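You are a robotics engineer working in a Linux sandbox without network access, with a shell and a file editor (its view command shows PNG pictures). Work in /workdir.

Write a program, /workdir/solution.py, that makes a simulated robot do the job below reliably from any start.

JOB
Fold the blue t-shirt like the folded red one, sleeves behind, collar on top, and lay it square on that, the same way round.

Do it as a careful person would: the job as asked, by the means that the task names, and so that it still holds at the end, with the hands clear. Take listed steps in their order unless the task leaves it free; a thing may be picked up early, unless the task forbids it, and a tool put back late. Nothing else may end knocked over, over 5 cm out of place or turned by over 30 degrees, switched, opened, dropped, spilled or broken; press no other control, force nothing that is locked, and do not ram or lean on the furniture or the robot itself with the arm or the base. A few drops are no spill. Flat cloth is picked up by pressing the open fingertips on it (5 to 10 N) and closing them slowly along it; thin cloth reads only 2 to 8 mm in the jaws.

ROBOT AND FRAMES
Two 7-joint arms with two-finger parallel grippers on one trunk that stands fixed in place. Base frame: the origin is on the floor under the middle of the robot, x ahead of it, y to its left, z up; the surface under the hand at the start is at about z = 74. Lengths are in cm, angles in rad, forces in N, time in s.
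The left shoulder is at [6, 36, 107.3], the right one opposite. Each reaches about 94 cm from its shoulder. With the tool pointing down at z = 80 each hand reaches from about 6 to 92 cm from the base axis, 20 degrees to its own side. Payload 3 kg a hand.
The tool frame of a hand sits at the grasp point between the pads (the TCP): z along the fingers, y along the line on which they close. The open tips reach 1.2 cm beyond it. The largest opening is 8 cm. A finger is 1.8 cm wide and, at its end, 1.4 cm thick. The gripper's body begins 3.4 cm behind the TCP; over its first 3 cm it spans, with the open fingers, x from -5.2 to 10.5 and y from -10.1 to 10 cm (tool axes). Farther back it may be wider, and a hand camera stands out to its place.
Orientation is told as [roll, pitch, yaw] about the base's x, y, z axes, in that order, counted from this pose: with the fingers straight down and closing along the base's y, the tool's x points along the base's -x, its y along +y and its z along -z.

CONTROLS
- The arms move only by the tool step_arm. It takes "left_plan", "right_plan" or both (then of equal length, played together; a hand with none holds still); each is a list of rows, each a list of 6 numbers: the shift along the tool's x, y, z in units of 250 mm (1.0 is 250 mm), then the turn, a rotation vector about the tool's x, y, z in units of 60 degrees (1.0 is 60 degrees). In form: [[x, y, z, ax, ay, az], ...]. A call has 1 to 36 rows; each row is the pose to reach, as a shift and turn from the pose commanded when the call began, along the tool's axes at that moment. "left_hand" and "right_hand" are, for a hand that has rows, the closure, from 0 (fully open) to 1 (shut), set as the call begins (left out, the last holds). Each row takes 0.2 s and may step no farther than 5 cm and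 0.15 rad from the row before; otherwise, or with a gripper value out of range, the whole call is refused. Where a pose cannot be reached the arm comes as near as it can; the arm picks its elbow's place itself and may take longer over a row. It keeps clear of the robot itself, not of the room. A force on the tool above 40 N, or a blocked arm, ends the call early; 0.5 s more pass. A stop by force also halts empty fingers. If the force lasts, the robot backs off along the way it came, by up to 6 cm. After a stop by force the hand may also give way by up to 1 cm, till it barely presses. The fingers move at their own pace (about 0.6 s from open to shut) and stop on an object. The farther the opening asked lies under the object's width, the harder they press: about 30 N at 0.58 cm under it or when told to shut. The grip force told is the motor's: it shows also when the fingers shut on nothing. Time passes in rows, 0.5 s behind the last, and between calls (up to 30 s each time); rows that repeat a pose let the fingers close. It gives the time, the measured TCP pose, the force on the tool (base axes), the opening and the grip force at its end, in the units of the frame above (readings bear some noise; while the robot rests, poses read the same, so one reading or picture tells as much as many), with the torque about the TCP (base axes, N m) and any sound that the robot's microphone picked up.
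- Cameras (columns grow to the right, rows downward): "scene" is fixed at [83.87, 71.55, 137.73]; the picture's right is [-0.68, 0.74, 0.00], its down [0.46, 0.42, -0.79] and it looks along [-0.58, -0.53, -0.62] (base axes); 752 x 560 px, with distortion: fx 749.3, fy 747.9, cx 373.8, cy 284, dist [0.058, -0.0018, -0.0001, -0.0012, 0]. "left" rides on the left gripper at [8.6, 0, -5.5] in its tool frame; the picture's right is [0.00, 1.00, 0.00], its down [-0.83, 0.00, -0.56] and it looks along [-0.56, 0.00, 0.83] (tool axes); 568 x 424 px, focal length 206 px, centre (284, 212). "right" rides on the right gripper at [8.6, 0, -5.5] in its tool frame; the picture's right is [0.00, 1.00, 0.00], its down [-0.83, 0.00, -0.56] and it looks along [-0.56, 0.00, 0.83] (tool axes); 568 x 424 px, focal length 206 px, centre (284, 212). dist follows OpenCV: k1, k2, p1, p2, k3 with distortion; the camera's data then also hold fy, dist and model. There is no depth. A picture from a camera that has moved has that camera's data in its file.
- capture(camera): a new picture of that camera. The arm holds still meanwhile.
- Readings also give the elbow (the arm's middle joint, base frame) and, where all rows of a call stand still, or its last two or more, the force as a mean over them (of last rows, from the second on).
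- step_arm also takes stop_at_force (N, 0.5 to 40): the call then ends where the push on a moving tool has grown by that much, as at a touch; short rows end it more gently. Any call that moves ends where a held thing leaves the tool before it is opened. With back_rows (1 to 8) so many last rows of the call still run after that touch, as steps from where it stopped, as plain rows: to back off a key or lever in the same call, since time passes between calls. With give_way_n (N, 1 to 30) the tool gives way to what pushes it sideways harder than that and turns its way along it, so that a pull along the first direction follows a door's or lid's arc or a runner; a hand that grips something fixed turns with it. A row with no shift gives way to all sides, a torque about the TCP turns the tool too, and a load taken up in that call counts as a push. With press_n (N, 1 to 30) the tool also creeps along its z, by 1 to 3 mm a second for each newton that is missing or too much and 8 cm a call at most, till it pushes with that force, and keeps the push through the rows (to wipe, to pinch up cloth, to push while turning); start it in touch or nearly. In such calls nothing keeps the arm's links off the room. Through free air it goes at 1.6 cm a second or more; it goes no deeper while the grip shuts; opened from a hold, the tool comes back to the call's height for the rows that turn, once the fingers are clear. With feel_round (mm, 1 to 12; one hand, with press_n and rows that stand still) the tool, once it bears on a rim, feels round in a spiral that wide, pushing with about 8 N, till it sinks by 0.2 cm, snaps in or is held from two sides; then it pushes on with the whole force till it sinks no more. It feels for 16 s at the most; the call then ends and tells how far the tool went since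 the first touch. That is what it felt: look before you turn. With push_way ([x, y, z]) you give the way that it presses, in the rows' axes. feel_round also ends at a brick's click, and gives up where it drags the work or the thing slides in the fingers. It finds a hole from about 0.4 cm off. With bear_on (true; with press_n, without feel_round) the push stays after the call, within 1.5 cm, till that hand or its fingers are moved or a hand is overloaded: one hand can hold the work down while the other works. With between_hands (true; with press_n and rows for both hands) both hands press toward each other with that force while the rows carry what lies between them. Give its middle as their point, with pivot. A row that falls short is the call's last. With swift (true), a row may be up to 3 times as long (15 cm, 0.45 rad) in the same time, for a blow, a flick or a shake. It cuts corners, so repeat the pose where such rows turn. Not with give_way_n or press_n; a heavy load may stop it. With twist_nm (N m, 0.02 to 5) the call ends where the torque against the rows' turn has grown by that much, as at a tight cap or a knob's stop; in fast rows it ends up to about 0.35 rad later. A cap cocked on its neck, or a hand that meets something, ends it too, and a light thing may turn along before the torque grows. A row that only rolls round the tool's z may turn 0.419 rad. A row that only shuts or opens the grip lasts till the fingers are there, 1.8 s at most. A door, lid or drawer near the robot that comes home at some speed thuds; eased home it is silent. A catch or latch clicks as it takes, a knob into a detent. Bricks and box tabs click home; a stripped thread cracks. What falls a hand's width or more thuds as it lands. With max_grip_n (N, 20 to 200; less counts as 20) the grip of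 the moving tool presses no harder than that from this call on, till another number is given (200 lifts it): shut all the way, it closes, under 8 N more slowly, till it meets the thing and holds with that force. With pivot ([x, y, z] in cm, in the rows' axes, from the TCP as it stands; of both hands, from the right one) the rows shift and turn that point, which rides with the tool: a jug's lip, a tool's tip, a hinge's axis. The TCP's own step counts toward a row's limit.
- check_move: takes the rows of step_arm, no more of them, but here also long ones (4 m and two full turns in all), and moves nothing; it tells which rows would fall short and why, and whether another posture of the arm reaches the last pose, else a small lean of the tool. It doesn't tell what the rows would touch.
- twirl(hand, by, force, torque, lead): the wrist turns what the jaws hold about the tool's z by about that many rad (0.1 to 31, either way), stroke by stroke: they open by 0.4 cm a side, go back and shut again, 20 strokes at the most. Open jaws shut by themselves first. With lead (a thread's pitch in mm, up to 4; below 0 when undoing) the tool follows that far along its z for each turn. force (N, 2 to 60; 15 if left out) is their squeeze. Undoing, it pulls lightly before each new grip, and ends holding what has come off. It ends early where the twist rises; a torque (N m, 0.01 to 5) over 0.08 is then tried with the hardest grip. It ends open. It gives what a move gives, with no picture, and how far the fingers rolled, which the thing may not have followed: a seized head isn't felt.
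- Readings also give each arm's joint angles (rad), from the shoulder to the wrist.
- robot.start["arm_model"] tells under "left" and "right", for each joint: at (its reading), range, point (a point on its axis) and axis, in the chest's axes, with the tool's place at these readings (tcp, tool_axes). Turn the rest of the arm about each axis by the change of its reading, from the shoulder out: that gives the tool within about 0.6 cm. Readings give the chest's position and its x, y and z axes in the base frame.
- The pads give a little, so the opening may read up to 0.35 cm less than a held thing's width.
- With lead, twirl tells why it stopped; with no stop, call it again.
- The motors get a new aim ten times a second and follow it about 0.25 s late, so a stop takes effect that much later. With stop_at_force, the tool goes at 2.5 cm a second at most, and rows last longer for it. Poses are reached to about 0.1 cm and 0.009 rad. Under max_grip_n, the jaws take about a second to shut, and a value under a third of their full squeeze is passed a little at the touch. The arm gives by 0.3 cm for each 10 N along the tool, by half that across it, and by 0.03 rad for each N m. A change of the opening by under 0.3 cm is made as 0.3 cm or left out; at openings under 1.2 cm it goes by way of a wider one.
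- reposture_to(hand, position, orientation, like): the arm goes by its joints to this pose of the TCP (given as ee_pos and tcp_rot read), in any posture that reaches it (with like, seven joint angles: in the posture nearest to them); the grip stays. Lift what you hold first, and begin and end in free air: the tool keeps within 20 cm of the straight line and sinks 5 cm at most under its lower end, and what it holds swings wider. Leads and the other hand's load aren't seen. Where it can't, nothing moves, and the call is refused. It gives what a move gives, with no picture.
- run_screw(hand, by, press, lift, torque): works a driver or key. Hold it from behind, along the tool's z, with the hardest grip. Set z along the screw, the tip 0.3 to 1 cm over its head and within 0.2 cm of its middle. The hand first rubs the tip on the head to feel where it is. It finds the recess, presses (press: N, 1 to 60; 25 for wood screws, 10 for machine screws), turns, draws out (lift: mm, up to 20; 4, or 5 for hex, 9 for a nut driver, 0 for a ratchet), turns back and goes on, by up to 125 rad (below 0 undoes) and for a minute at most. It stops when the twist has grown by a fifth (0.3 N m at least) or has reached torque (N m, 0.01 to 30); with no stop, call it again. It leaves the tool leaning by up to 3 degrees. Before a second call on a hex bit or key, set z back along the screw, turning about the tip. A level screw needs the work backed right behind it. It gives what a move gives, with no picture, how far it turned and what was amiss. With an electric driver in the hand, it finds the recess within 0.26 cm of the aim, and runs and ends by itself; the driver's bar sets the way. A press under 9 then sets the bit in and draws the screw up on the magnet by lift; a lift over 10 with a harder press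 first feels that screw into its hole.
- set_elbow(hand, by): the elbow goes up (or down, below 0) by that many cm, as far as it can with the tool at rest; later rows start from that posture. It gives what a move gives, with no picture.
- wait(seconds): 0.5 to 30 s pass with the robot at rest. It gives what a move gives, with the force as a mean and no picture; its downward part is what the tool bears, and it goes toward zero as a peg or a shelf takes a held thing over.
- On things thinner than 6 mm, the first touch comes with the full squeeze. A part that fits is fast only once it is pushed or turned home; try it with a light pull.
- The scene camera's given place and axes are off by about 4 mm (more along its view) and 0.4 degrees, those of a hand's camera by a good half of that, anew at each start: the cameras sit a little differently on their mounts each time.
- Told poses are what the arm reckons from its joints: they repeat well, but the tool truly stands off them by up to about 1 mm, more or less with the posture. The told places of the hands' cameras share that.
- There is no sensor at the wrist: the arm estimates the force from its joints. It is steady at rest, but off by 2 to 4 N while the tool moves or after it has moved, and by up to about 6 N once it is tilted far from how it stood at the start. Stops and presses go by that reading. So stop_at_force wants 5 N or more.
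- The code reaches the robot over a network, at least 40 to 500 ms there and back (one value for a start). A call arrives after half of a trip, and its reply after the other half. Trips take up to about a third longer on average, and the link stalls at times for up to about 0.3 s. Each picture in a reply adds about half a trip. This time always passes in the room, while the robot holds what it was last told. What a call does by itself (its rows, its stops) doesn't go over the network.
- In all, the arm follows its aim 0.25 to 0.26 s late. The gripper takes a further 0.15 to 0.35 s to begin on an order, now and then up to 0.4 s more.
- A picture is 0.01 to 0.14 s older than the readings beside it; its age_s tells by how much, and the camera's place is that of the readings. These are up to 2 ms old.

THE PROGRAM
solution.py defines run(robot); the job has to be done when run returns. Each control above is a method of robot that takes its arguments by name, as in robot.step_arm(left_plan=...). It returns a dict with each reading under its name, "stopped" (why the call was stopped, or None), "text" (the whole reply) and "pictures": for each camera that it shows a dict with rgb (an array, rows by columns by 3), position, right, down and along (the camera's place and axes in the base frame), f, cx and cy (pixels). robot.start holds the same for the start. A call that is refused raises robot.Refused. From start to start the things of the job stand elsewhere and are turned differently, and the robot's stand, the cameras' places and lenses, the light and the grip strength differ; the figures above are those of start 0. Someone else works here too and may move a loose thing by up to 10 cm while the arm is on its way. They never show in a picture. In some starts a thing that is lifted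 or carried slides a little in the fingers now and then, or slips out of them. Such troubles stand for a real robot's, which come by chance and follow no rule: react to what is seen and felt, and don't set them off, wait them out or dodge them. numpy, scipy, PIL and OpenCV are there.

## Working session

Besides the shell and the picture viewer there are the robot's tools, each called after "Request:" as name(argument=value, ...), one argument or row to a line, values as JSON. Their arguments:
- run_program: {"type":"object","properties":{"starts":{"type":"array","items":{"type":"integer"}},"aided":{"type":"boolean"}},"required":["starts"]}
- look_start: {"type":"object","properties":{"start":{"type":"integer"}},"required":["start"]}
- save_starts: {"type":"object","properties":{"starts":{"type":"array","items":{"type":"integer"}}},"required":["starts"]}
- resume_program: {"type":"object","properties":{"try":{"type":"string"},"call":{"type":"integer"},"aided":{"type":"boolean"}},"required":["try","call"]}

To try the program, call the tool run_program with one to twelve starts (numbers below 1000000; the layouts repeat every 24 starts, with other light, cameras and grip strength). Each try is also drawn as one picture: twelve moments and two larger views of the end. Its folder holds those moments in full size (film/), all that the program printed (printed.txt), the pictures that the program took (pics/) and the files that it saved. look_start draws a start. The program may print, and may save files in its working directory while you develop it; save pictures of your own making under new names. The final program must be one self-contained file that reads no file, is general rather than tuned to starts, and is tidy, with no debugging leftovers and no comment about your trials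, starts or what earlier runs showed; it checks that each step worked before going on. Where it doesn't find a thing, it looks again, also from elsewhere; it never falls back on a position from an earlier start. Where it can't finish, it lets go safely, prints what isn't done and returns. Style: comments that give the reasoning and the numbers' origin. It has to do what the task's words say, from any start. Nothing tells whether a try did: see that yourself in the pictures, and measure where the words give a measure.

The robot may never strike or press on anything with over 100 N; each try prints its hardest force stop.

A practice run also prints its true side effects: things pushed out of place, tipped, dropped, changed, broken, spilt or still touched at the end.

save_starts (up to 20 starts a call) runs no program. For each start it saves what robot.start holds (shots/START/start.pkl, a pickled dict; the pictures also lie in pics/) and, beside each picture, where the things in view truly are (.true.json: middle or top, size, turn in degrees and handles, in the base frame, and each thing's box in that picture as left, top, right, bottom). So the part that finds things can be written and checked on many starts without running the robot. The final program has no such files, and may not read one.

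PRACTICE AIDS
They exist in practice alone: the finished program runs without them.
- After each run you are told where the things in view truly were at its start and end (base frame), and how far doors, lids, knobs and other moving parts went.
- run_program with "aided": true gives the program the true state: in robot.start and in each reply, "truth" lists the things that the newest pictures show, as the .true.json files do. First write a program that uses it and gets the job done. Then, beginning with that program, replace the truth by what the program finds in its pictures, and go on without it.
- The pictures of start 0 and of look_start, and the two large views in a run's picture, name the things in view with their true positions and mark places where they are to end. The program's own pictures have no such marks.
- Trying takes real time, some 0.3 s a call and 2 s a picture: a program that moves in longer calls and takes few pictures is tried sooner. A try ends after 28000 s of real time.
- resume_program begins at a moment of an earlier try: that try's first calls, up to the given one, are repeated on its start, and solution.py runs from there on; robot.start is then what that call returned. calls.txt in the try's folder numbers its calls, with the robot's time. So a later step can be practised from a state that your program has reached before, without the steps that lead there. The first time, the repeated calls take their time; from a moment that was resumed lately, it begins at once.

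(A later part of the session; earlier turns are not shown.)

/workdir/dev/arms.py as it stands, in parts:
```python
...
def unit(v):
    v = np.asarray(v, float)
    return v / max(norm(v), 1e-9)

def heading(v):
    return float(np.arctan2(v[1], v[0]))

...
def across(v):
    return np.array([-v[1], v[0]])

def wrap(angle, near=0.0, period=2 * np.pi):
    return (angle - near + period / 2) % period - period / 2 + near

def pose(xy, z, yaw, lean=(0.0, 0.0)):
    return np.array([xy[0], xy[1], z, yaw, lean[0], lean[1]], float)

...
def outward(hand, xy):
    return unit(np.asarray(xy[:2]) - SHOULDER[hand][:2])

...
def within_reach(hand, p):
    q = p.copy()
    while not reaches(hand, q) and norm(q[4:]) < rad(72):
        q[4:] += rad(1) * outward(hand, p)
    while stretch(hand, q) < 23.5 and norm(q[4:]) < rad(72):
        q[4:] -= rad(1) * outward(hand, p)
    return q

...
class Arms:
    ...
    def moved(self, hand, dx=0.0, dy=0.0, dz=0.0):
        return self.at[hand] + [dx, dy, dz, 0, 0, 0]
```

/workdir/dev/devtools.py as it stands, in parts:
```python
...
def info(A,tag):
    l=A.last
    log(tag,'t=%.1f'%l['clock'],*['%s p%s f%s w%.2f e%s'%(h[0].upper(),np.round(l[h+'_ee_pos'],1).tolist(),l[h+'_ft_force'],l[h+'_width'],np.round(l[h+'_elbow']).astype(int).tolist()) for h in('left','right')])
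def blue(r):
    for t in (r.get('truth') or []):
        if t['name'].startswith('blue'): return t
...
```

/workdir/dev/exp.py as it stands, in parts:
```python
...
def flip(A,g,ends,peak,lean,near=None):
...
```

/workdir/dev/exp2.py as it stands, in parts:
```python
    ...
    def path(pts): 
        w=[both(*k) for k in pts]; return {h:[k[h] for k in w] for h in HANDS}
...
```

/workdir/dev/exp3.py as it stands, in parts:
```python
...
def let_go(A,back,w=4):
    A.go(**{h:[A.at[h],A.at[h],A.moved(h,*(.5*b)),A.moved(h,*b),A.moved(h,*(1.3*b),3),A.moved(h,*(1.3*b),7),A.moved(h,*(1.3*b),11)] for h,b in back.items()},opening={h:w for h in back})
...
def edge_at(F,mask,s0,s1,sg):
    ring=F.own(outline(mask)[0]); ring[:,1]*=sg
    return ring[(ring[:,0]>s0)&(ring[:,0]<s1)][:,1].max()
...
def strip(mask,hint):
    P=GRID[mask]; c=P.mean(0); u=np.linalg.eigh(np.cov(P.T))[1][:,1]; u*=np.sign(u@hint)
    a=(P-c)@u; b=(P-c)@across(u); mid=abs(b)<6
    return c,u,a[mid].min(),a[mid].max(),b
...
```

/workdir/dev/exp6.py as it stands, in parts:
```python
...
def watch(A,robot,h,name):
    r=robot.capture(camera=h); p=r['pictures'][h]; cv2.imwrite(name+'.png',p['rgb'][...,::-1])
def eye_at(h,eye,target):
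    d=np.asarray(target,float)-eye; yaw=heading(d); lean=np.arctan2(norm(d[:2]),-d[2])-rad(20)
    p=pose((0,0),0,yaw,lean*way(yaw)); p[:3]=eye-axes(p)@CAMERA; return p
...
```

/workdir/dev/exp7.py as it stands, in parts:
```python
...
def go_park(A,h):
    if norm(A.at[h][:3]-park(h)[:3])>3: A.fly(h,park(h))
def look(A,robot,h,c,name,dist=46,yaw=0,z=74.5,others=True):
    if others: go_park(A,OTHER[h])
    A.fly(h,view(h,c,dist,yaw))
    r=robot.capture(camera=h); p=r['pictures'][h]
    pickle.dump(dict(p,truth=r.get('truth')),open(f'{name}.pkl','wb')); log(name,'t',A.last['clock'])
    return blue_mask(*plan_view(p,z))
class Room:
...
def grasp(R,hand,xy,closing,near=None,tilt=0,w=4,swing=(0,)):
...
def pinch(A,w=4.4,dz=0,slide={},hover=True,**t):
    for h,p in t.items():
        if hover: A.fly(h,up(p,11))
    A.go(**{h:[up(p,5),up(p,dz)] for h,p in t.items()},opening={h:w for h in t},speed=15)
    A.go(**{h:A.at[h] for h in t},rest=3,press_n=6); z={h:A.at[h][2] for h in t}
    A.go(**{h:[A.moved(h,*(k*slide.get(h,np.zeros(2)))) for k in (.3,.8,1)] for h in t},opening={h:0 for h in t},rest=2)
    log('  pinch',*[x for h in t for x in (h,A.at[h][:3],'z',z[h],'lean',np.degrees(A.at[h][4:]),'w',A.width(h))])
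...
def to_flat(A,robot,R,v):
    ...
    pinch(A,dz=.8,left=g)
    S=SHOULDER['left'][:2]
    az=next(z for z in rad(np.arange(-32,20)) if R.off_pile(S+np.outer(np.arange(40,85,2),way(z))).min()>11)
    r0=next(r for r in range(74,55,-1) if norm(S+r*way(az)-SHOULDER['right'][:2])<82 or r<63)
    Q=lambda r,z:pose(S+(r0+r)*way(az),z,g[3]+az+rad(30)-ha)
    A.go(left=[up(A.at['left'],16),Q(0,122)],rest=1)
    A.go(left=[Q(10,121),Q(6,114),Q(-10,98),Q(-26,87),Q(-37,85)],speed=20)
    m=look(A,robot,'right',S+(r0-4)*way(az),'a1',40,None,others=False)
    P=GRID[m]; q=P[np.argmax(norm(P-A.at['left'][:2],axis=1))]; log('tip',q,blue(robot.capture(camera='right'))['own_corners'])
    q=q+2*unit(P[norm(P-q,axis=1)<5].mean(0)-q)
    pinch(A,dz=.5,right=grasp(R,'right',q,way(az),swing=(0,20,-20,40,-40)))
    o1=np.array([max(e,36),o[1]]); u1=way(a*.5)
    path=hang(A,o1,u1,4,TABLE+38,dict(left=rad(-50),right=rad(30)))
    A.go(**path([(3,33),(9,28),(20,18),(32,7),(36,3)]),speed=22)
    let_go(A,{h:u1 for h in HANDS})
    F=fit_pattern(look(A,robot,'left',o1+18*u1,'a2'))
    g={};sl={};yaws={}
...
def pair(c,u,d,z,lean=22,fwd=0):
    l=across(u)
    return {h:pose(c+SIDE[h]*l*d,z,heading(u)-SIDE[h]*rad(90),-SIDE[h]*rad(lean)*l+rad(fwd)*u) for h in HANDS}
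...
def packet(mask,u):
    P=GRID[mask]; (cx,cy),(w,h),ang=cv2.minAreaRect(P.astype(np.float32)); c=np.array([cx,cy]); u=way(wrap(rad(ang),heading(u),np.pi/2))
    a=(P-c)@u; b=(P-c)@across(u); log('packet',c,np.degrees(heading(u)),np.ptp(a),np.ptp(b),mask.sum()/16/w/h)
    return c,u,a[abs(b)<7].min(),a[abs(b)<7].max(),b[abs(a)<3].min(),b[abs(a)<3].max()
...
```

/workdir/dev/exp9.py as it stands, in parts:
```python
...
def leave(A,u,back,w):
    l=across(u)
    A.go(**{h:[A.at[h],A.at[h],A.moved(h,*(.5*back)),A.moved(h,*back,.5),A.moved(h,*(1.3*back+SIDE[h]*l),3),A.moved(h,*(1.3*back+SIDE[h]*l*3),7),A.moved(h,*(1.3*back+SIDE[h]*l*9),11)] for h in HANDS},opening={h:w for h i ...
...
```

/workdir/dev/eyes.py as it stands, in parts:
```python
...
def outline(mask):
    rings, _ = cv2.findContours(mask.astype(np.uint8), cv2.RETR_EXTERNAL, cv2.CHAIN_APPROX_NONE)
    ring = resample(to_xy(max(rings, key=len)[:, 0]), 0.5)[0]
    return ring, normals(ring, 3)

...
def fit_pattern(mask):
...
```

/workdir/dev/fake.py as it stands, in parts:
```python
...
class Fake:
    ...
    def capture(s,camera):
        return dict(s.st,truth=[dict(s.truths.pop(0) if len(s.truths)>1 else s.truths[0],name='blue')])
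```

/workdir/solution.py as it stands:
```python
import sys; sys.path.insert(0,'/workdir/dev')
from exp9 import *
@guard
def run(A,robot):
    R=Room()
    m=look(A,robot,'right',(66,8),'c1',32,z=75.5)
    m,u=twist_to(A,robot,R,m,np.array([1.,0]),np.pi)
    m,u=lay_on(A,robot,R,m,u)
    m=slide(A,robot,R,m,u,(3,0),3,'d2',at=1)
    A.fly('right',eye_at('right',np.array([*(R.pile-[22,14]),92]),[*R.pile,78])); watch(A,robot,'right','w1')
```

View /tmp/a.png

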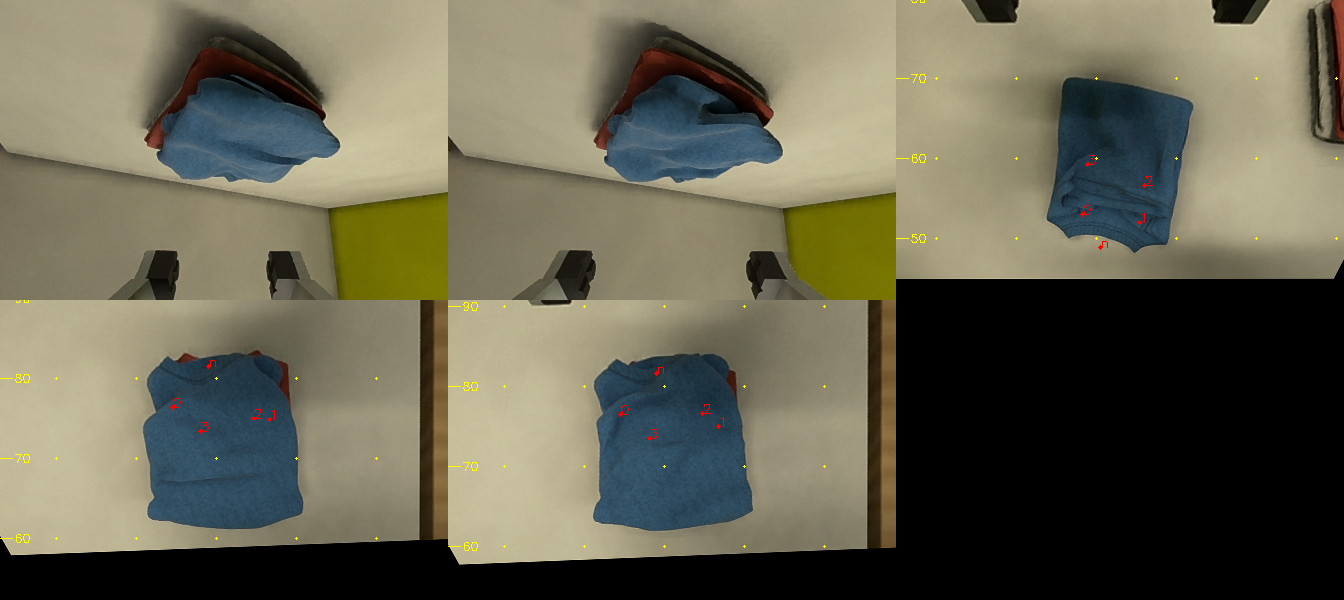

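```bash
cd /workdir; python3 dev/sheet.py 011 a2,a3,b1l,b2l,b1r,b2r "cols=3,S=9,half=27"; cp /tmp/a.png /tmp/b.png; python3 dev/sheet.py 009 a3 "cols=4,S=7,half=27"
```

```text
(no output)
```

View /tmp/b.png

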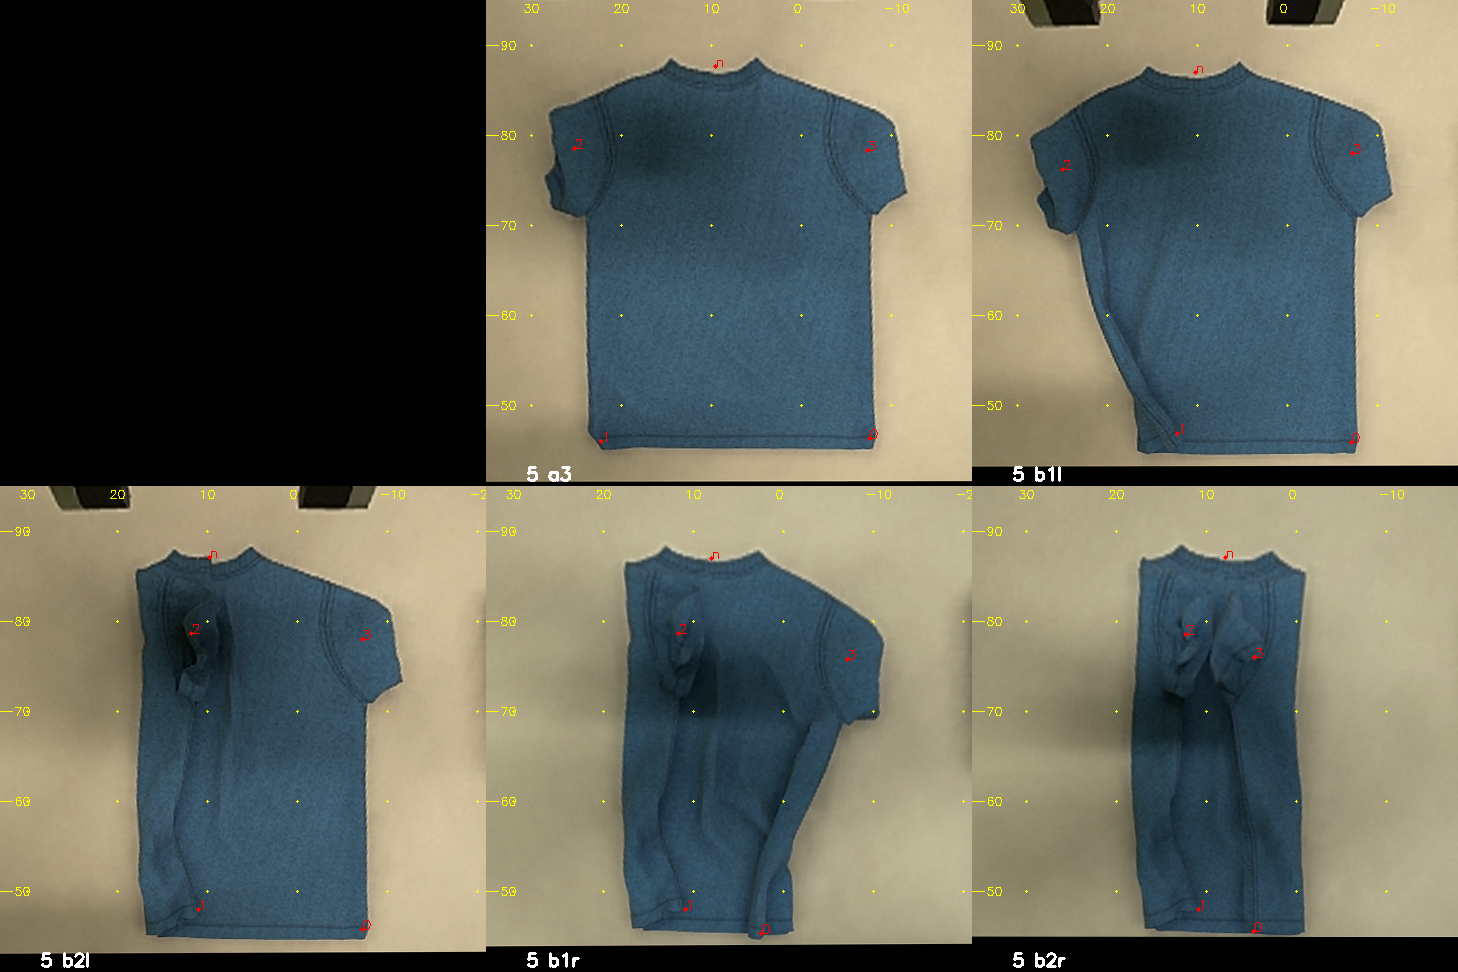

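View /tmp/a.png

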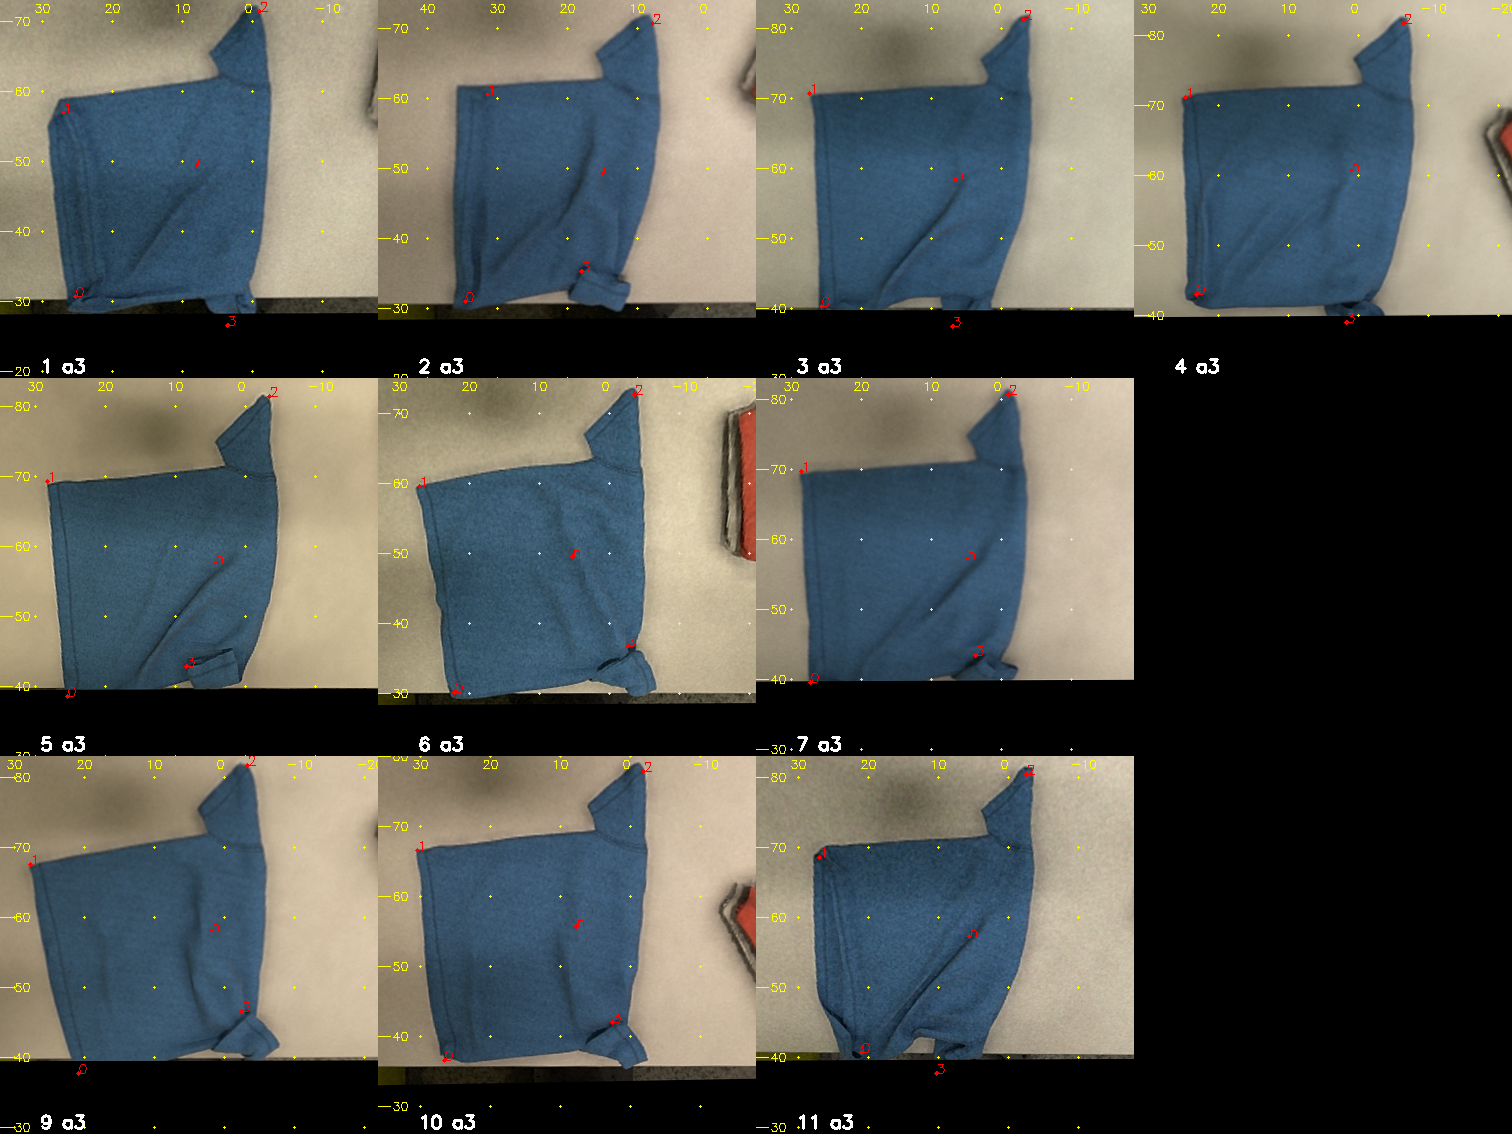

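```bash
cd /workdir; python3 dev/sheet.py 010 a1,a2,a3 "cols=6,S=4,half=32,only=[1,2,3,4,5,6,7,8]"; sed -n 1,12p runs/010_start1/solution.py; cut -c1-200 runs/010_start1/log.txt | grep -v "^  " | head -24
```

```text
import sys; sys.path.insert(0,'/workdir/dev')
from exp3 import *
def run(robot):
    A=Arms(robot); v=startno()%4; w=startno()%3
    try:
        m=to_flat(A,robot,v)
        m=folds(A,robot,m,v)
        m,u=half(A,robot,m,w)
        carry(A,robot,m,u)
    except Stopped as e:
        log('STOP',e); info(A,'at stop')
hover t=3.5 L p[40.0, 36.0, 110.0] f[0.1, 0.1, -0.8] w8.00 e[-8, 36, 137] R p[64.6, 5.5, 87.0] f[-0.1, -0.6, 0.8] w8.00 e[34, -28, 122]
down t=6.2 L p[40.0, 36.0, 110.0] f[0.3, 0.2, -0.8] w8.00 e[-8, 36, 137] R p[64.6, 5.5, 76.3] f[0.3, -0.9, 3.6] w4.40 e[36, -26, 116]
closed t=8.3 L p[40.0, 36.0, 110.0] f[0.3, 0.3, -0.8] w8.00 e[-8, 36, 137] R p[64.6, 5.5, 76.3] f[-0.3, 1.4, 1.0] w0.42 e[36, -26, 116]
hang t=11.3 L p[39.9, 36.0, 110.0] f[0.2, 0.1, -1.0] w8.00 e[-8, 36, 137] R p[65.9, 7.6, 121.9] f[1.4, 1.3, -0.7] w0.40 e[29, -25, 127]
a1 t=19.6 L p[66.4, 3.1, 106.4] f[0.0, -0.1, -0.8] w8.00 e[29, 24, 127] R p[36.0, -14.3, 85.0] f[1.9, -0.4, -0.4] w0.40 e[15, -35, 139]
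hover t=21.9 L p[62.8, 9.7, 86.9] f[0.4, 0.4, -1.0] w8.00 e[26, 27, 131] R p[36.0, -14.2, 85.0] f[0.7, 0.1, 0.1] w0.40 e[15, -35, 139]
down t=24.6 L p[62.8, 9.6, 75.7] f[-0.7, 0.7, 4.3] w4.42 e[31, 25, 125] R p[36.0, -14.3, 85.0] f[0.0, -0.1, 0.7] w0.40 e[15, -35, 139]
closed t=28.6 L p[62.8, 9.6, 75.6] f[-1.2, 0.0, 4.3] w0.38 e[31, 25, 125] R p[36.0, -14.3, 85.0] f[-0.6, 0.4, 0.2] w0.40 e[15, -35, 139]
up t=31.7 L p[41.8, 29.6, 111.9] f[0.5, -0.2, -0.8] w0.37 e[-5, 40, 138] R p[42.1, -3.2, 112.0] f[-0.4, -1.8, -0.9] w0.40 e[13, -41, 139]
stretched t=34.3 L p[41.9, 33.9, 111.9] f[-0.3, -2.8, -0.3] w0.37 e[-6, 40, 138] R p[42.0, -7.5, 111.9] f[-0.3, 1.1, 0.7] w0.40 e[13, -46, 138]
span 39.82
laid t=37.9 L p[65.8, 33.2, 77.0] f[0.0, -0.4, 0.4] w0.37 e[31, 32, 127] R p[65.9, -6.7, 77.1] f[0.1, 0.6, 0.4] w0.40 e[25, -13, 120]
a2 t=46.9 L p[54.5, 13.3, 112.1] f[0.0, -0.3, -1.2] w3.97 e[17, 32, 138] R p[42.0, -36.0, 106.0] f[0.1, -1.6, 1.2] w4.00 e[-4, -36, 138]
hover t=54.8 L p[37.4, 23.1, 86.9] f[0.2, -0.9, -0.9] w3.97 e[9, 35, 140] R p[40.8, -5.8, 87.0] f[1.0, -0.6, -1.0] w4.00 e[33, -53, 114]
down t=57.7 L p[37.4, 23.1, 75.4] f[-2.8, -1.1, 11.4] w3.95 e[22, 29, 135] R p[40.8, -5.8, 75.5] f[-0.7, -0.1, 5.4] w3.98 e[35, -51, 110]
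closed t=59.3 L p[38.6, 22.1, 75.4] f[-2.9, 2.6, 13.3] w0.28 e[23, 29, 134] R p[41.6, -4.7, 75.5] f[-1.1, -1.8, 6.0] w0.24 e[35, -50, 109]
up t=62.2 L p[50.4, 26.2, 121.8] f[0.2, 0.2, 0.1] w0.28 e[4, 38, 140] R p[50.3, 0.4, 121.8] f[2.0, -1.1, -1.1] w0.24 e[32, -40, 126]
stretched t=64.1 L p[50.4, 28.4, 121.6] f[0.5, -0.5, -1.0] w0.28 e[4, 39, 140] R p[50.3, -1.8, 121.7] f[2.5, 1.1, -0.8] w0.24 e[32, -42, 126]
span 28.7
laid t=68.3 L p[36.8, 27.7, 76.6] f[1.0, 0.3, -1.1] w0.28 e[21, 28, 135] R p[37.1, -1.1, 76.6] f[1.6, 0.6, -0.1] w0.23 e[37, -45, 113]
a3 t=78.6 L p[60.5, 13.3, 112.2] f[0.8, 0.4, -0.7] w3.98 e[22, 30, 135] R p[42.0, -36.0, 106.0] f[2.1, -0.3, -0.2] w4.03 e[-4, -36, 138]
fit [78.3, 14.0] 0.58 118
hover t=82.0 L p[37.4, 28.7, 86.9] f[0.4, -0.4, 0.4] w3.98 e[7, 36, 140] R p[42.0, -36.0, 106.0] f[0.6, -0.7, 0.8] w4.03 e[-4, -36, 138]
down t=84.7 L p[37.5, 28.7, 75.4] f[-2.9, 1.9, 17.2] w3.65 e[23, 32, 135] R p[42.0, -36.0, 106.0] f[1.4, -1.9, 0.5] w4.03 e[-4, -36, 138]
```

View /tmp/a.png

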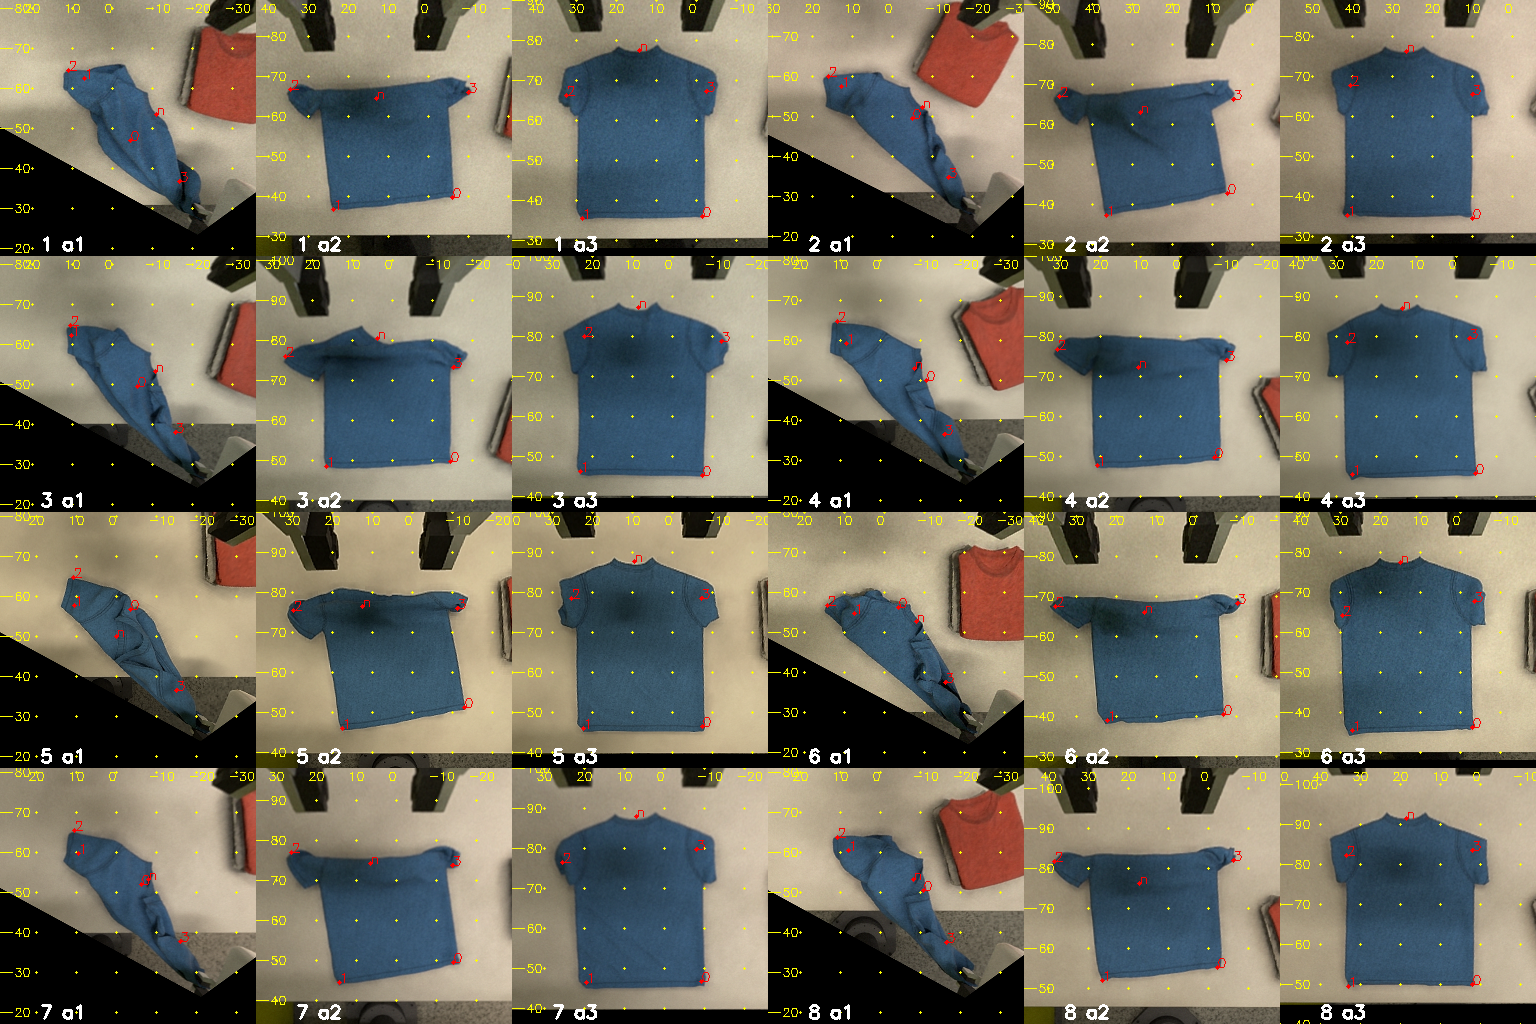

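```bash
cd /workdir; cat > dev/exp10.py <<'E'
from exp9 import *
def sweep(A,h,a,b,z,w=5,z1=None,near=None):
    d=unit(b-a); yaw=wrap(heading(d),heading(outward(h,a))+SIDE[h]*rad(-30) if near is None else near,np.pi)
    p=pose(a,TABLE+1.2+z,yaw); A.fly(h,up(p,7))
    A.go(**{h:[up(p,3),p]},opening={h:w},speed=12); info(A,' sweep0')
    A.go(**{h:pose(b,TABLE+1.2+(z1 or z),yaw)},speed=8); info(A,' sweep1')
    A.go(**{h:A.moved(h,dz=7)})
def top(A,robot,h): 
    t=blue(robot.capture(camera=h)); log('   top',t['top_z'],t['centre'],t['own_corners'])
def fold1(A,R,h,start,inward,w,end,peak,lean):
    go_park(A,OTHER[h]); g=grasp(R,h,start,inward,w=w,swing=(0,15,-15,30,-30))
    pinch(A,w=w,slide={h:inward*(w/2-.2)},**{h:g}); flip(A,{h:g},{h:end},peak,lean); let_go(A,{h:inward*1.5},w)
def folds(A,robot,R,mask):
    F=fit_pattern(mask); log('fit',F.origin,np.degrees(F.angle),F.hit.sum())
    w=3.8
    for h,sg in (('left',1),('right',-1)):
        n=h[0]; inward=-sg*F.left
        ring=F.own(outline(mask)[0]); end=ring[(abs(ring[:,1]-sg*10)<2),0].max(); s=end-4
        ve=edge_at(F,mask,s-1,s+.5,sg); f=8.8; held=ve-.8-w/2
        fold1(A,R,h,F.at(s,sg*(ve-.8)),inward,w,F.at(s+.3,sg*(2*f-held+.6)),1.0,15)
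        mask=look(A,robot,h,F.at(22,sg*3),'b1'+n,42,others=False)
        F=Fit(*outline(mask),F.origin,F.angle); log('fit',F.origin,np.degrees(F.angle),F.hit.sum()); inward=-sg*F.left
        s,ds=14,1.8; ve=edge_at(F,mask,s-.5,s+.5,sg); f=9.3; held=ve-.8-w/2
        fold1(A,R,h,F.at(s,sg*(ve-.8)),inward,w,F.at(s-ds,sg*(2*f-held+.8)),.9,25)
        mask=look(A,robot,h,F.at(22,0),'b2'+n,42,others=False); top(A,robot,h)
        if sg>0: F=Fit(*outline(mask),F.origin,F.angle); log('fit',F.origin,np.degrees(F.angle),F.hit.sum())
        sweep(A,h,F.at(12,sg*7.5),F.at(12,-sg*6),1.4,z1=1.4 if sg>0 else 2.1)
        mask=look(A,robot,h,F.at(22,0),'b3'+n,42,others=False); top(A,robot,h)
        if sg>0: F=Fit(*outline(mask),F.origin,F.angle); log('fit',F.origin,np.degrees(F.angle),F.hit.sum())
    return mask
def half(A,robot,R,mask):
    c,u,lo,hi,b=strip(mask,(1,0)); log('strip',c,u,lo,hi,b.min(),b.max()); fold=hi-22; w=3.8; d=6; l=across(u)
    m=c+u*(lo+w/2-.9)
    for h in sorted(HANDS,key=lambda h:norm(A.at[h][:2]-m)): A.fly(h,pair(m,u,d+9,88)[h])
    A.go(**pair(m,u,d,83),opening={h:w for h in HANDS})
    pinch(A,w=w,slide={h:u*(w/2-.2) for h in HANDS},hover=False,**pair(m,u,d,75.9)); held=lo+w-1.1
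    pull=np.clip((c+u*(2*fold-held))[0]-70,0,11); c=c-pull*u
    A.go(**pair(c+u*held,u,d+.3,77.5))
    r=fold-held-.9; ws=[pair(c+u*(held+r*(1-np.cos(a)*.7-.3*(1-2*a/np.pi))),u,d+.3,77.5+.85*r*np.sin(a)) for a in np.linspace(0,np.pi,8)[1:]]
    A.go(**seq(ws),speed=18,rest=1); e=c+u*(held+2*r)
    A.go(**seq([pair(e,u,d+.3,77.7,fwd=8)]*3+[pair(e+u*k,u,d+.3,z,fwd=10) for k,z in ((2,77.7),(4,77.5),(6,77.3),(8,77.3))]+[pair(e+u*8,u,d+k,z) for k,z in ((1,81),(9,88))]),opening={h:w for h in HANDS},speed=12)
    m=look(A,robot,'right',c+u*10,'c1',32,z=75.5); top(A,robot,'right')
    return m,u
E
cat > solution.py <<'E'
import sys; sys.path.insert(0,'/workdir/dev')
from exp10 import *
@guard
def run(A,robot):
    R=Room()
    m=look(A,robot,'left',(64,9),'a3')
    m=folds(A,robot,R,m)
    m,u=half(A,robot,R,m); packet(m,u)
E
```

```text
(no output)
```

Request:
resume_program(
  try="011_start5",
  call=34,
  aided=true,
)

```text
start 5: the program ran to its end; ended at 187 s after 60 calls; force stops 1, the hardest at 54 N; side effects: wash tee is still touched; picture: runs/024_start5/film.png
truly, at the start (base frame, cm): blue t-shirt middle [69.5, 9.6, 76.8], its own corners (two of the hem, then the upper outer ends) [[65.8, 6.0, 74.2], [67.0, 12.0, 74.2], [62.9, 13.4, 75.0], [72.0, 3.1, 74.1]], the middle of its top edge [75.0, 12.4, 75.5], 20% lying open; folded red t-shirt middle [73.7, -31.2, 77.1], turned -88.0 degrees; folded cream t-shirt middle [74.7, -30.7, 75.0], turned -90.0 degrees
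truly, at the end (base frame, cm): blue t-shirt middle [73.2, 14.2, 75.3], its own corners (two of the hem, then the upper outer ends) [[83.5, 11.5, 75.8], [80.3, 18.8, 75.4], [74.5, 14.0, 75.4], [77.3, 13.6, 77.2]], the middle of its top edge [84.5, 16.8, 74.2], 28% lying open; folded cream t-shirt middle [74.7, -30.7, 75.0], turned -90.0 degrees; folded red t-shirt middle [73.7, -31.2, 77.1], turned -88.0 degrees
```

```bash
cd /workdir; cut -c1-200 runs/024_start5/log.txt; python3 dev/sheet.py 024 b2l,b3l,b1r,b2r,b3r,c1 "cols=3,S=9,half=25"
```

```text
a3 t 83.2
fit [87.9, 8.6] 1.26 112
  pinch left [49.4, 20.7, 75.5] z 75.48 lean [0.1, -0.1] w 0.24
folded t=93.0 L p[49.2, 13.1, 76.8] f[-1.6, -0.7, 1.9] w0.24 e[23, 22, 131] R p[42.0, -36.0, 106.0] f[0.6, 0.7, -1.9] w4.03 e[-4, -36, 138]
b1l t 98.2
fit [87.6, 9.0] 0.91 93
  pinch left [73.4, 23.9, 75.6] z 75.61 lean [0.1, -0.1] w 0.39
folded t=107.1 L p[75.3, 13.2, 76.7] f[-1.3, 0.0, -0.8] w0.39 e[35, 22, 112] R p[42.0, -36.0, 106.0] f[-0.4, 0.9, -0.7] w4.03 e[-4, -36, 138]
b2l t 111.4
   top 77.3 [68.1, 6.4, 74.6] [[45.6, -6.9, 74.5], [46.7, 12.3, 75.5], [77.7, 12.5, 75.6], [77.9, -7.3, 74.1]]
fit [87.6, 8.6] 0.57 82
 sweep0 t=116.2 L p[75.5, 15.9, 76.6] f[0.0, 1.0, -0.1] w5.00 e[35, 28, 119] R p[42.0, -36.0, 106.0] f[0.5, 1.1, -0.5] w4.03 e[-4, -36, 138]
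 sweep1 t=118.6 L p[75.7, 2.5, 76.6] f[-1.1, 0.4, -2.3] w5.00 e[35, 22, 112] R p[42.0, -36.0, 106.0] f[0.9, 0.9, 0.1] w4.03 e[-4, -36, 138]
b3l t 122.4
   top 77.6 [68.2, 2.2, 74.7] [[44.5, -6.5, 74.4], [48.4, 12.3, 75.5], [77.3, 1.0, 76.3], [76.2, -10.6, 74.1]]
fit [88.0, 2.7] -8.3 70
  pinch right [47.9, -4.8, 75.5] z 75.49 lean [0.1, 0.2] w 0.26
folded t=134.5 L p[42.0, 36.0, 106.0] f[-1.5, 1.1, -0.6] w5.00 e[-4, 36, 138] R p[48.7, 3.2, 76.8] f[-0.6, 1.2, -1.1] w0.24 e[24, -17, 127]
b1r t 138.8
fit [89.1, 3.0] -12.24 47
  pinch right [71.8, -11.1, 75.6] z 75.64 lean [0.5, 0.3] w 0.31
folded t=147.2 L p[42.0, 36.0, 106.0] f[-2.2, 1.0, -1.6] w5.00 e[-4, 36, 138] R p[76.7, 3.6, 76.6] f[0.5, -1.2, 3.4] w0.31 e[33, -17, 109]
b2r t 151.3
   top 79.3 [69.0, 4.7, 75.0] [[46.7, 6.1, 75.0], [48.6, 12.1, 75.5], [77.7, 2.1, 75.3], [78.7, 0.1, 77.5]]
 sweep0 t=155.8 L p[42.0, 36.0, 106.0] f[-1.5, 1.5, -1.4] w5.00 e[-4, 36, 138] R p[75.8, -1.8, 76.6] f[0.2, 1.2, -1.4] w5.00 e[35, -22, 112]
 sweep1 t=158.2 L p[42.0, 36.0, 106.0] f[-1.5, 1.0, -1.3] w5.00 e[-4, 36, 138] R p[78.7, 11.4, 77.4] f[0.7, -1.8, 2.7] w5.00 e[34, -19, 107]
b3r t 162.0
   top 78.6 [71.8, 13.4, 75.0] [[51.4, 5.1, 75.0], [50.4, 11.3, 75.5], [80.4, 14.4, 75.6], [82.0, 14.5, 78.1]]
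strip [69.9, 13.1] [1.0, 0.2] -20.5 22.04 -10.11 8.15
  pinch left [51.2, 15.0, 75.8] z 75.85 lean [5.0, -21.3] w 0.41 right [53.8, 3.4, 75.8] z 75.85 lean [-4.3, 21.5] w 0.29
STOP Stopped("stopped in row 31 (right hand): the force on the tool passed its limit at 54 N (the readings are from after the stop); the commanded pose is now the measured one{'left': array([81.1, 22.
at stop t=186.6 L p[79.1, 21.5, 77.1] f[-0.2, -0.4, -0.3] w3.81 e[37, 39, 118] R p[82.1, 7.3, 79.7] f[1.5, -2.5, 3.0] w3.79 e[36, -24, 104]
```

View /tmp/a.png

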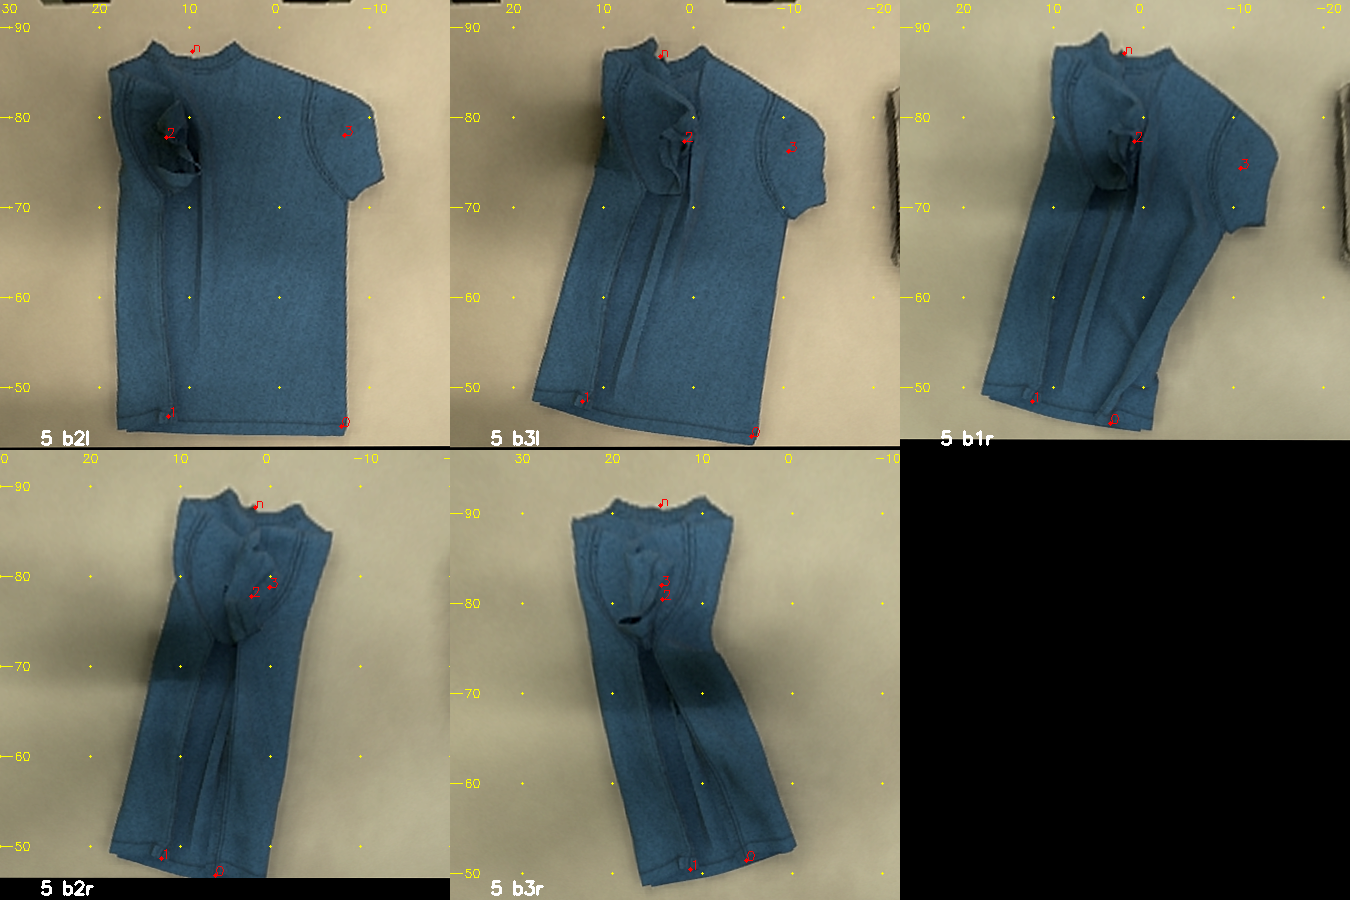

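```bash
cd /workdir; cat > dev/exp11.py <<'E'
from exp10 import *
def under(A,robot,R,F,sg,f=9.3,w=3.8,s=(7,37),H=16.5):
    out=sg*F.left; u=F.up
    a={'left':F.at(s[0],sg*f),'right':F.at(s[1],sg*f)}
    g={'left':grasp(R,'left',a['left'],out,near=0,w=w),'right':pose(a['right'],75.9,heading(u)+np.pi,rad(28)*u)}
    A.fly('left',up(g['left'],10)); A.fly('right',up(g['right'],10)); info(A,'hover')
    pinch(A,w=w,hover=False,**g)
    at={h:A.at[h].copy() for h in HANDS}
    def P(v,z,lean=0): return {h:pose(at[h][:2]+v*out+SIDE[h]*.3*u,TABLE+z,at[h][3],at[h][4:]-rad(lean)*out) for h in HANDS}
    A.go(**seq([P(-2,7),P(-6,13),P(-8,H)]),speed=14,rest=2); info(A,'lifted')
    A.go(**seq([P(-6,H-2),P(-.5,9,4),P(5,4.5,10),P(8,3.2,14)]),speed=14,rest=1); info(A,'laid')
    A.go(**seq([P(8,3.2,14)]*3+[P(10,3.2,14),P(12,4,14),P(13,10,5)]),opening={h:w for h in HANDS},speed=14)
    go_park(A,'right')
def lay_half(A,robot,R,mask,w=5,d=6.6,swing=11):
    pu=way(R.yaw); pl=across(pu)
    c,u,lo,hi,b=strip(mask,(1,0)); l=across(u); log('strip',c,np.degrees(heading(u)),lo,hi,b.min(),b.max()); m=c+u*(hi-22)
    for h in sorted(HANDS,key=lambda h:norm(A.at[h][:2]-m)): A.fly(h,pair(m,u,d+9,88)[h])
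    A.go(**pair(m,u,d,83),opening={h:w for h in HANDS})
    pinch(A,w=w,hover=False,**pair(m,u,d,76.2))
    A.go(**pair(m,u,d+.3,101),speed=14)
    Q=lambda a,z,fwd=0:pair(R.pile+pu*a,pu,d+.3,78.2+z,fwd=fwd)
    def lim(a,z,fwd):
        while not can(Q(a,z,fwd)): a-=.25
        return a
    top=lim(10,20,35); pts=[(top-swing,25,35),(top,25,35),(top,23,35),(min(2,top-1),14,33),(-3.5,8.5,28),(-6.5,5.5,24),(-8.3,3.8,20),(-9.3,3,18)]
    pts=[(lim(*k),*k[1:]) for k in pts]; log(pts)
    ws=[{h:within_reach(h,p) for h,p in Q(*k).items()} for k in pts]
    for h in HANDS: ws[0][h][3:]=ws[1][h][3:]
    A.go(**ws[0],speed=16,rest=5); info(A,'over')
    A.go(**seq(ws[1:]),speed=74,rest=1); info(A,'laid'); leave(A,pu,-pu*3,w)
    m=look(A,robot,'right',R.pile,'d1',32,z=79.5,yaw=R.yaw); packet(m,pu); top_=blue(robot.capture(camera='right')); log(top_)
    A.fly('right',eye_at('right',np.array([*(R.pile-22*pu-14*pl),92]),[*R.pile,78])); watch(A,robot,'right','w0')
    return m,pu
E
cat > solution.py <<'E'
import sys; sys.path.insert(0,'/workdir/dev')
from exp11 import *
@guard
def run(A,robot):
    R=Room()
    m=look(A,robot,'left',(64,9),'a3'); F=fit_pattern(m)
    under(A,robot,R,F,1)
    m=look(A,robot,'left',F.at(22,8),'b1',42); top(A,robot,'left')
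    F=Fit(*outline(m),F.origin+8*F.left,F.angle); F2=fit_pattern(m); log(F.origin,F.angle,F.hit.sum(),F2.origin,F2.angle,F2.hit.sum())
    under(A,robot,R,F if F.hit.sum()>=F2.hit.sum()-3 else F2,-1)
    m=look(A,robot,'left',F.at(22,-8),'b2',42); top(A,robot,'left')
    lay_half(A,robot,R,m)
E
```

```text
(no output)
```

Request:
resume_program(
  try="011_start5",
  call=34,
  aided=true,
)

```text
start 5: the program ran to its end; ended at 174 s after 42 calls; force stops 0; side effects: none; picture: runs/025_start5/film.png
truly, at the start (base frame, cm): blue t-shirt middle [69.5, 9.6, 76.8], its own corners (two of the hem, then the upper outer ends) [[65.8, 6.0, 74.2], [67.0, 12.0, 74.2], [62.9, 13.4, 75.0], [72.0, 3.1, 74.1]], the middle of its top edge [75.0, 12.4, 75.5], 20% lying open; folded red t-shirt middle [73.7, -31.2, 77.1], turned -88.0 degrees; folded cream t-shirt middle [74.7, -30.7, 75.0], turned -90.0 degrees
truly, at the end (base frame, cm): blue t-shirt middle [72.2, -31.3, 78.8], its own corners (two of the hem, then the upper outer ends) [[78.1, -40.3, 75.3], [76.5, -24.1, 78.3], [73.4, -19.2, 74.7], [75.7, -35.1, 79.0]], the middle of its top edge [81.7, -31.9, 78.3], 35% lying open; folded red t-shirt middle [73.7, -31.2, 77.1], turned -88.0 degrees; folded cream t-shirt middle [74.7, -30.7, 75.0], turned -90.0 degrees
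```

```bash
cd /workdir; cut -c1-300 runs/025_start5/log.txt; python3 dev/sheet.py 025 b1,b2,d1 "cols=3,S=9,half=25"
```

```text
a3 t 83.2
hover t=88.4 L p[80.8, 17.7, 85.9] f[0.4, -0.1, 0.7] w4.00 e[36, 28, 118] R p[50.8, 17.1, 85.9] f[1.5, 0.6, 1.5] w4.03 e[17, -12, 127]
  pinch left [80.8, 17.6, 75.5] z 75.49 lean [0.4, 0.0] w 0.34 right [50.9, 17.1, 75.8] z 75.8 lean [28.1, 0.6] w 0.32
lifted t=97.2 L p[81.3, 9.6, 90.1] f[-1.0, -0.7, -1.9] w0.32 e[36, 26, 116] R p[50.8, 9.1, 90.2] f[0.4, 0.0, -0.5] w0.32 e[15, -18, 133]
laid t=100.0 L p[81.0, 25.7, 76.8] f[-0.6, 0.2, -1.7] w0.32 e[38, 35, 115] R p[50.5, 25.1, 76.9] f[1.0, -0.9, 0.4] w0.32 e[18, -7, 114]
b1 t 108.9
   top 77.3 [67.9, 14.9, 74.7] [[45.8, 1.3, 74.5], [47.2, 20.7, 74.2], [77.5, 16.6, 74.9], [77.1, -1.8, 74.1]]
[87.5, 17.9] 0.03 83 [87.5, 17.9] 0.03 83
hover t=114.2 L p[80.8, 8.4, 85.9] f[-2.6, -1.3, -0.5] w3.83 e[35, 25, 116] R p[50.9, 7.5, 85.8] f[0.6, -1.0, -0.5] w3.83 e[16, -16, 131]
  pinch left [80.9, 8.4, 75.5] z 75.53 lean [6.0, -0.2] w 0.36 right [51.0, 7.5, 75.8] z 75.77 lean [28.1, 1.1] w 0.31
lifted t=121.7 L p[80.9, 16.4, 90.1] f[-2.9, 0.9, -0.7] w0.36 e[34, 29, 122] R p[50.5, 15.4, 90.2] f[1.8, 0.8, -0.8] w0.31 e[16, -15, 130]
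laid t=124.4 L p[81.4, 0.4, 76.8] f[-2.7, 0.6, -1.4] w0.36 e[34, 20, 109] R p[51.0, -0.6, 76.9] f[1.8, 0.3, 1.5] w0.31 e[20, -13, 125]
b2 t 133.2
   top 76.8 [68.2, 9.9, 74.7] [[46.4, 1.2, 74.8], [47.5, 16.8, 74.2], [77.1, 15.2, 74.8], [77.2, 9.9, 74.1]]
strip [65.9, 9.7] 2.64 -20.95 22.3 -11.54 12.07
  pinch left [66.0, 16.1, 75.7] z 75.71 lean [1.3, -21.8] w 0.39 right [66.5, 3.3, 75.9] z 75.88 lean [-0.7, 22.0] w 0.46
[(-9.25, 25, 35), (1.75, 25, 35), (1.75, 23, 35), (0.75, 14, 33), (-3.5, 8.5, 28), (-6.5, 5.5, 24), (-8.3, 3.8, 20), (-9.3, 3, 18)]
over t=157.1 L p[64.1, -24.6, 103.0] f[-1.9, 1.2, -0.9] w0.37 e[22, 14, 126] R p[64.9, -38.3, 102.8] f[0.5, 2.0, -0.9] w0.44 e[15, -37, 139]
laid t=159.6 L p[64.0, -24.7, 81.0] f[-1.3, -0.6, -1.2] w0.37 e[29, 14, 114] R p[64.7, -38.3, 80.9] f[0.2, 1.2, 1.7] w0.44 e[29, -40, 131]
d1 t 170.4
packet [73.3, -31.0] 2.73 20.48 24.98 0.87
{'name': 'blue t-shirt', 'centre': [72.2, -31.3, 78.8], 'corners': [[63.1, -21.4, 78.8], [64.1, -43.1, 80.0], [82.4, -41.7, 76.5], [79.1, -17.8, 75.2]], 'top_z': 81.8, 'own_corners': [[78.1, -40.3, 75.3], [76.5, -24.1, 78.3], [73.4, -19.2, 74.7], [75.7, -35.1, 79.0]], 'lies_open': 0.35, 'neck': [81.
```

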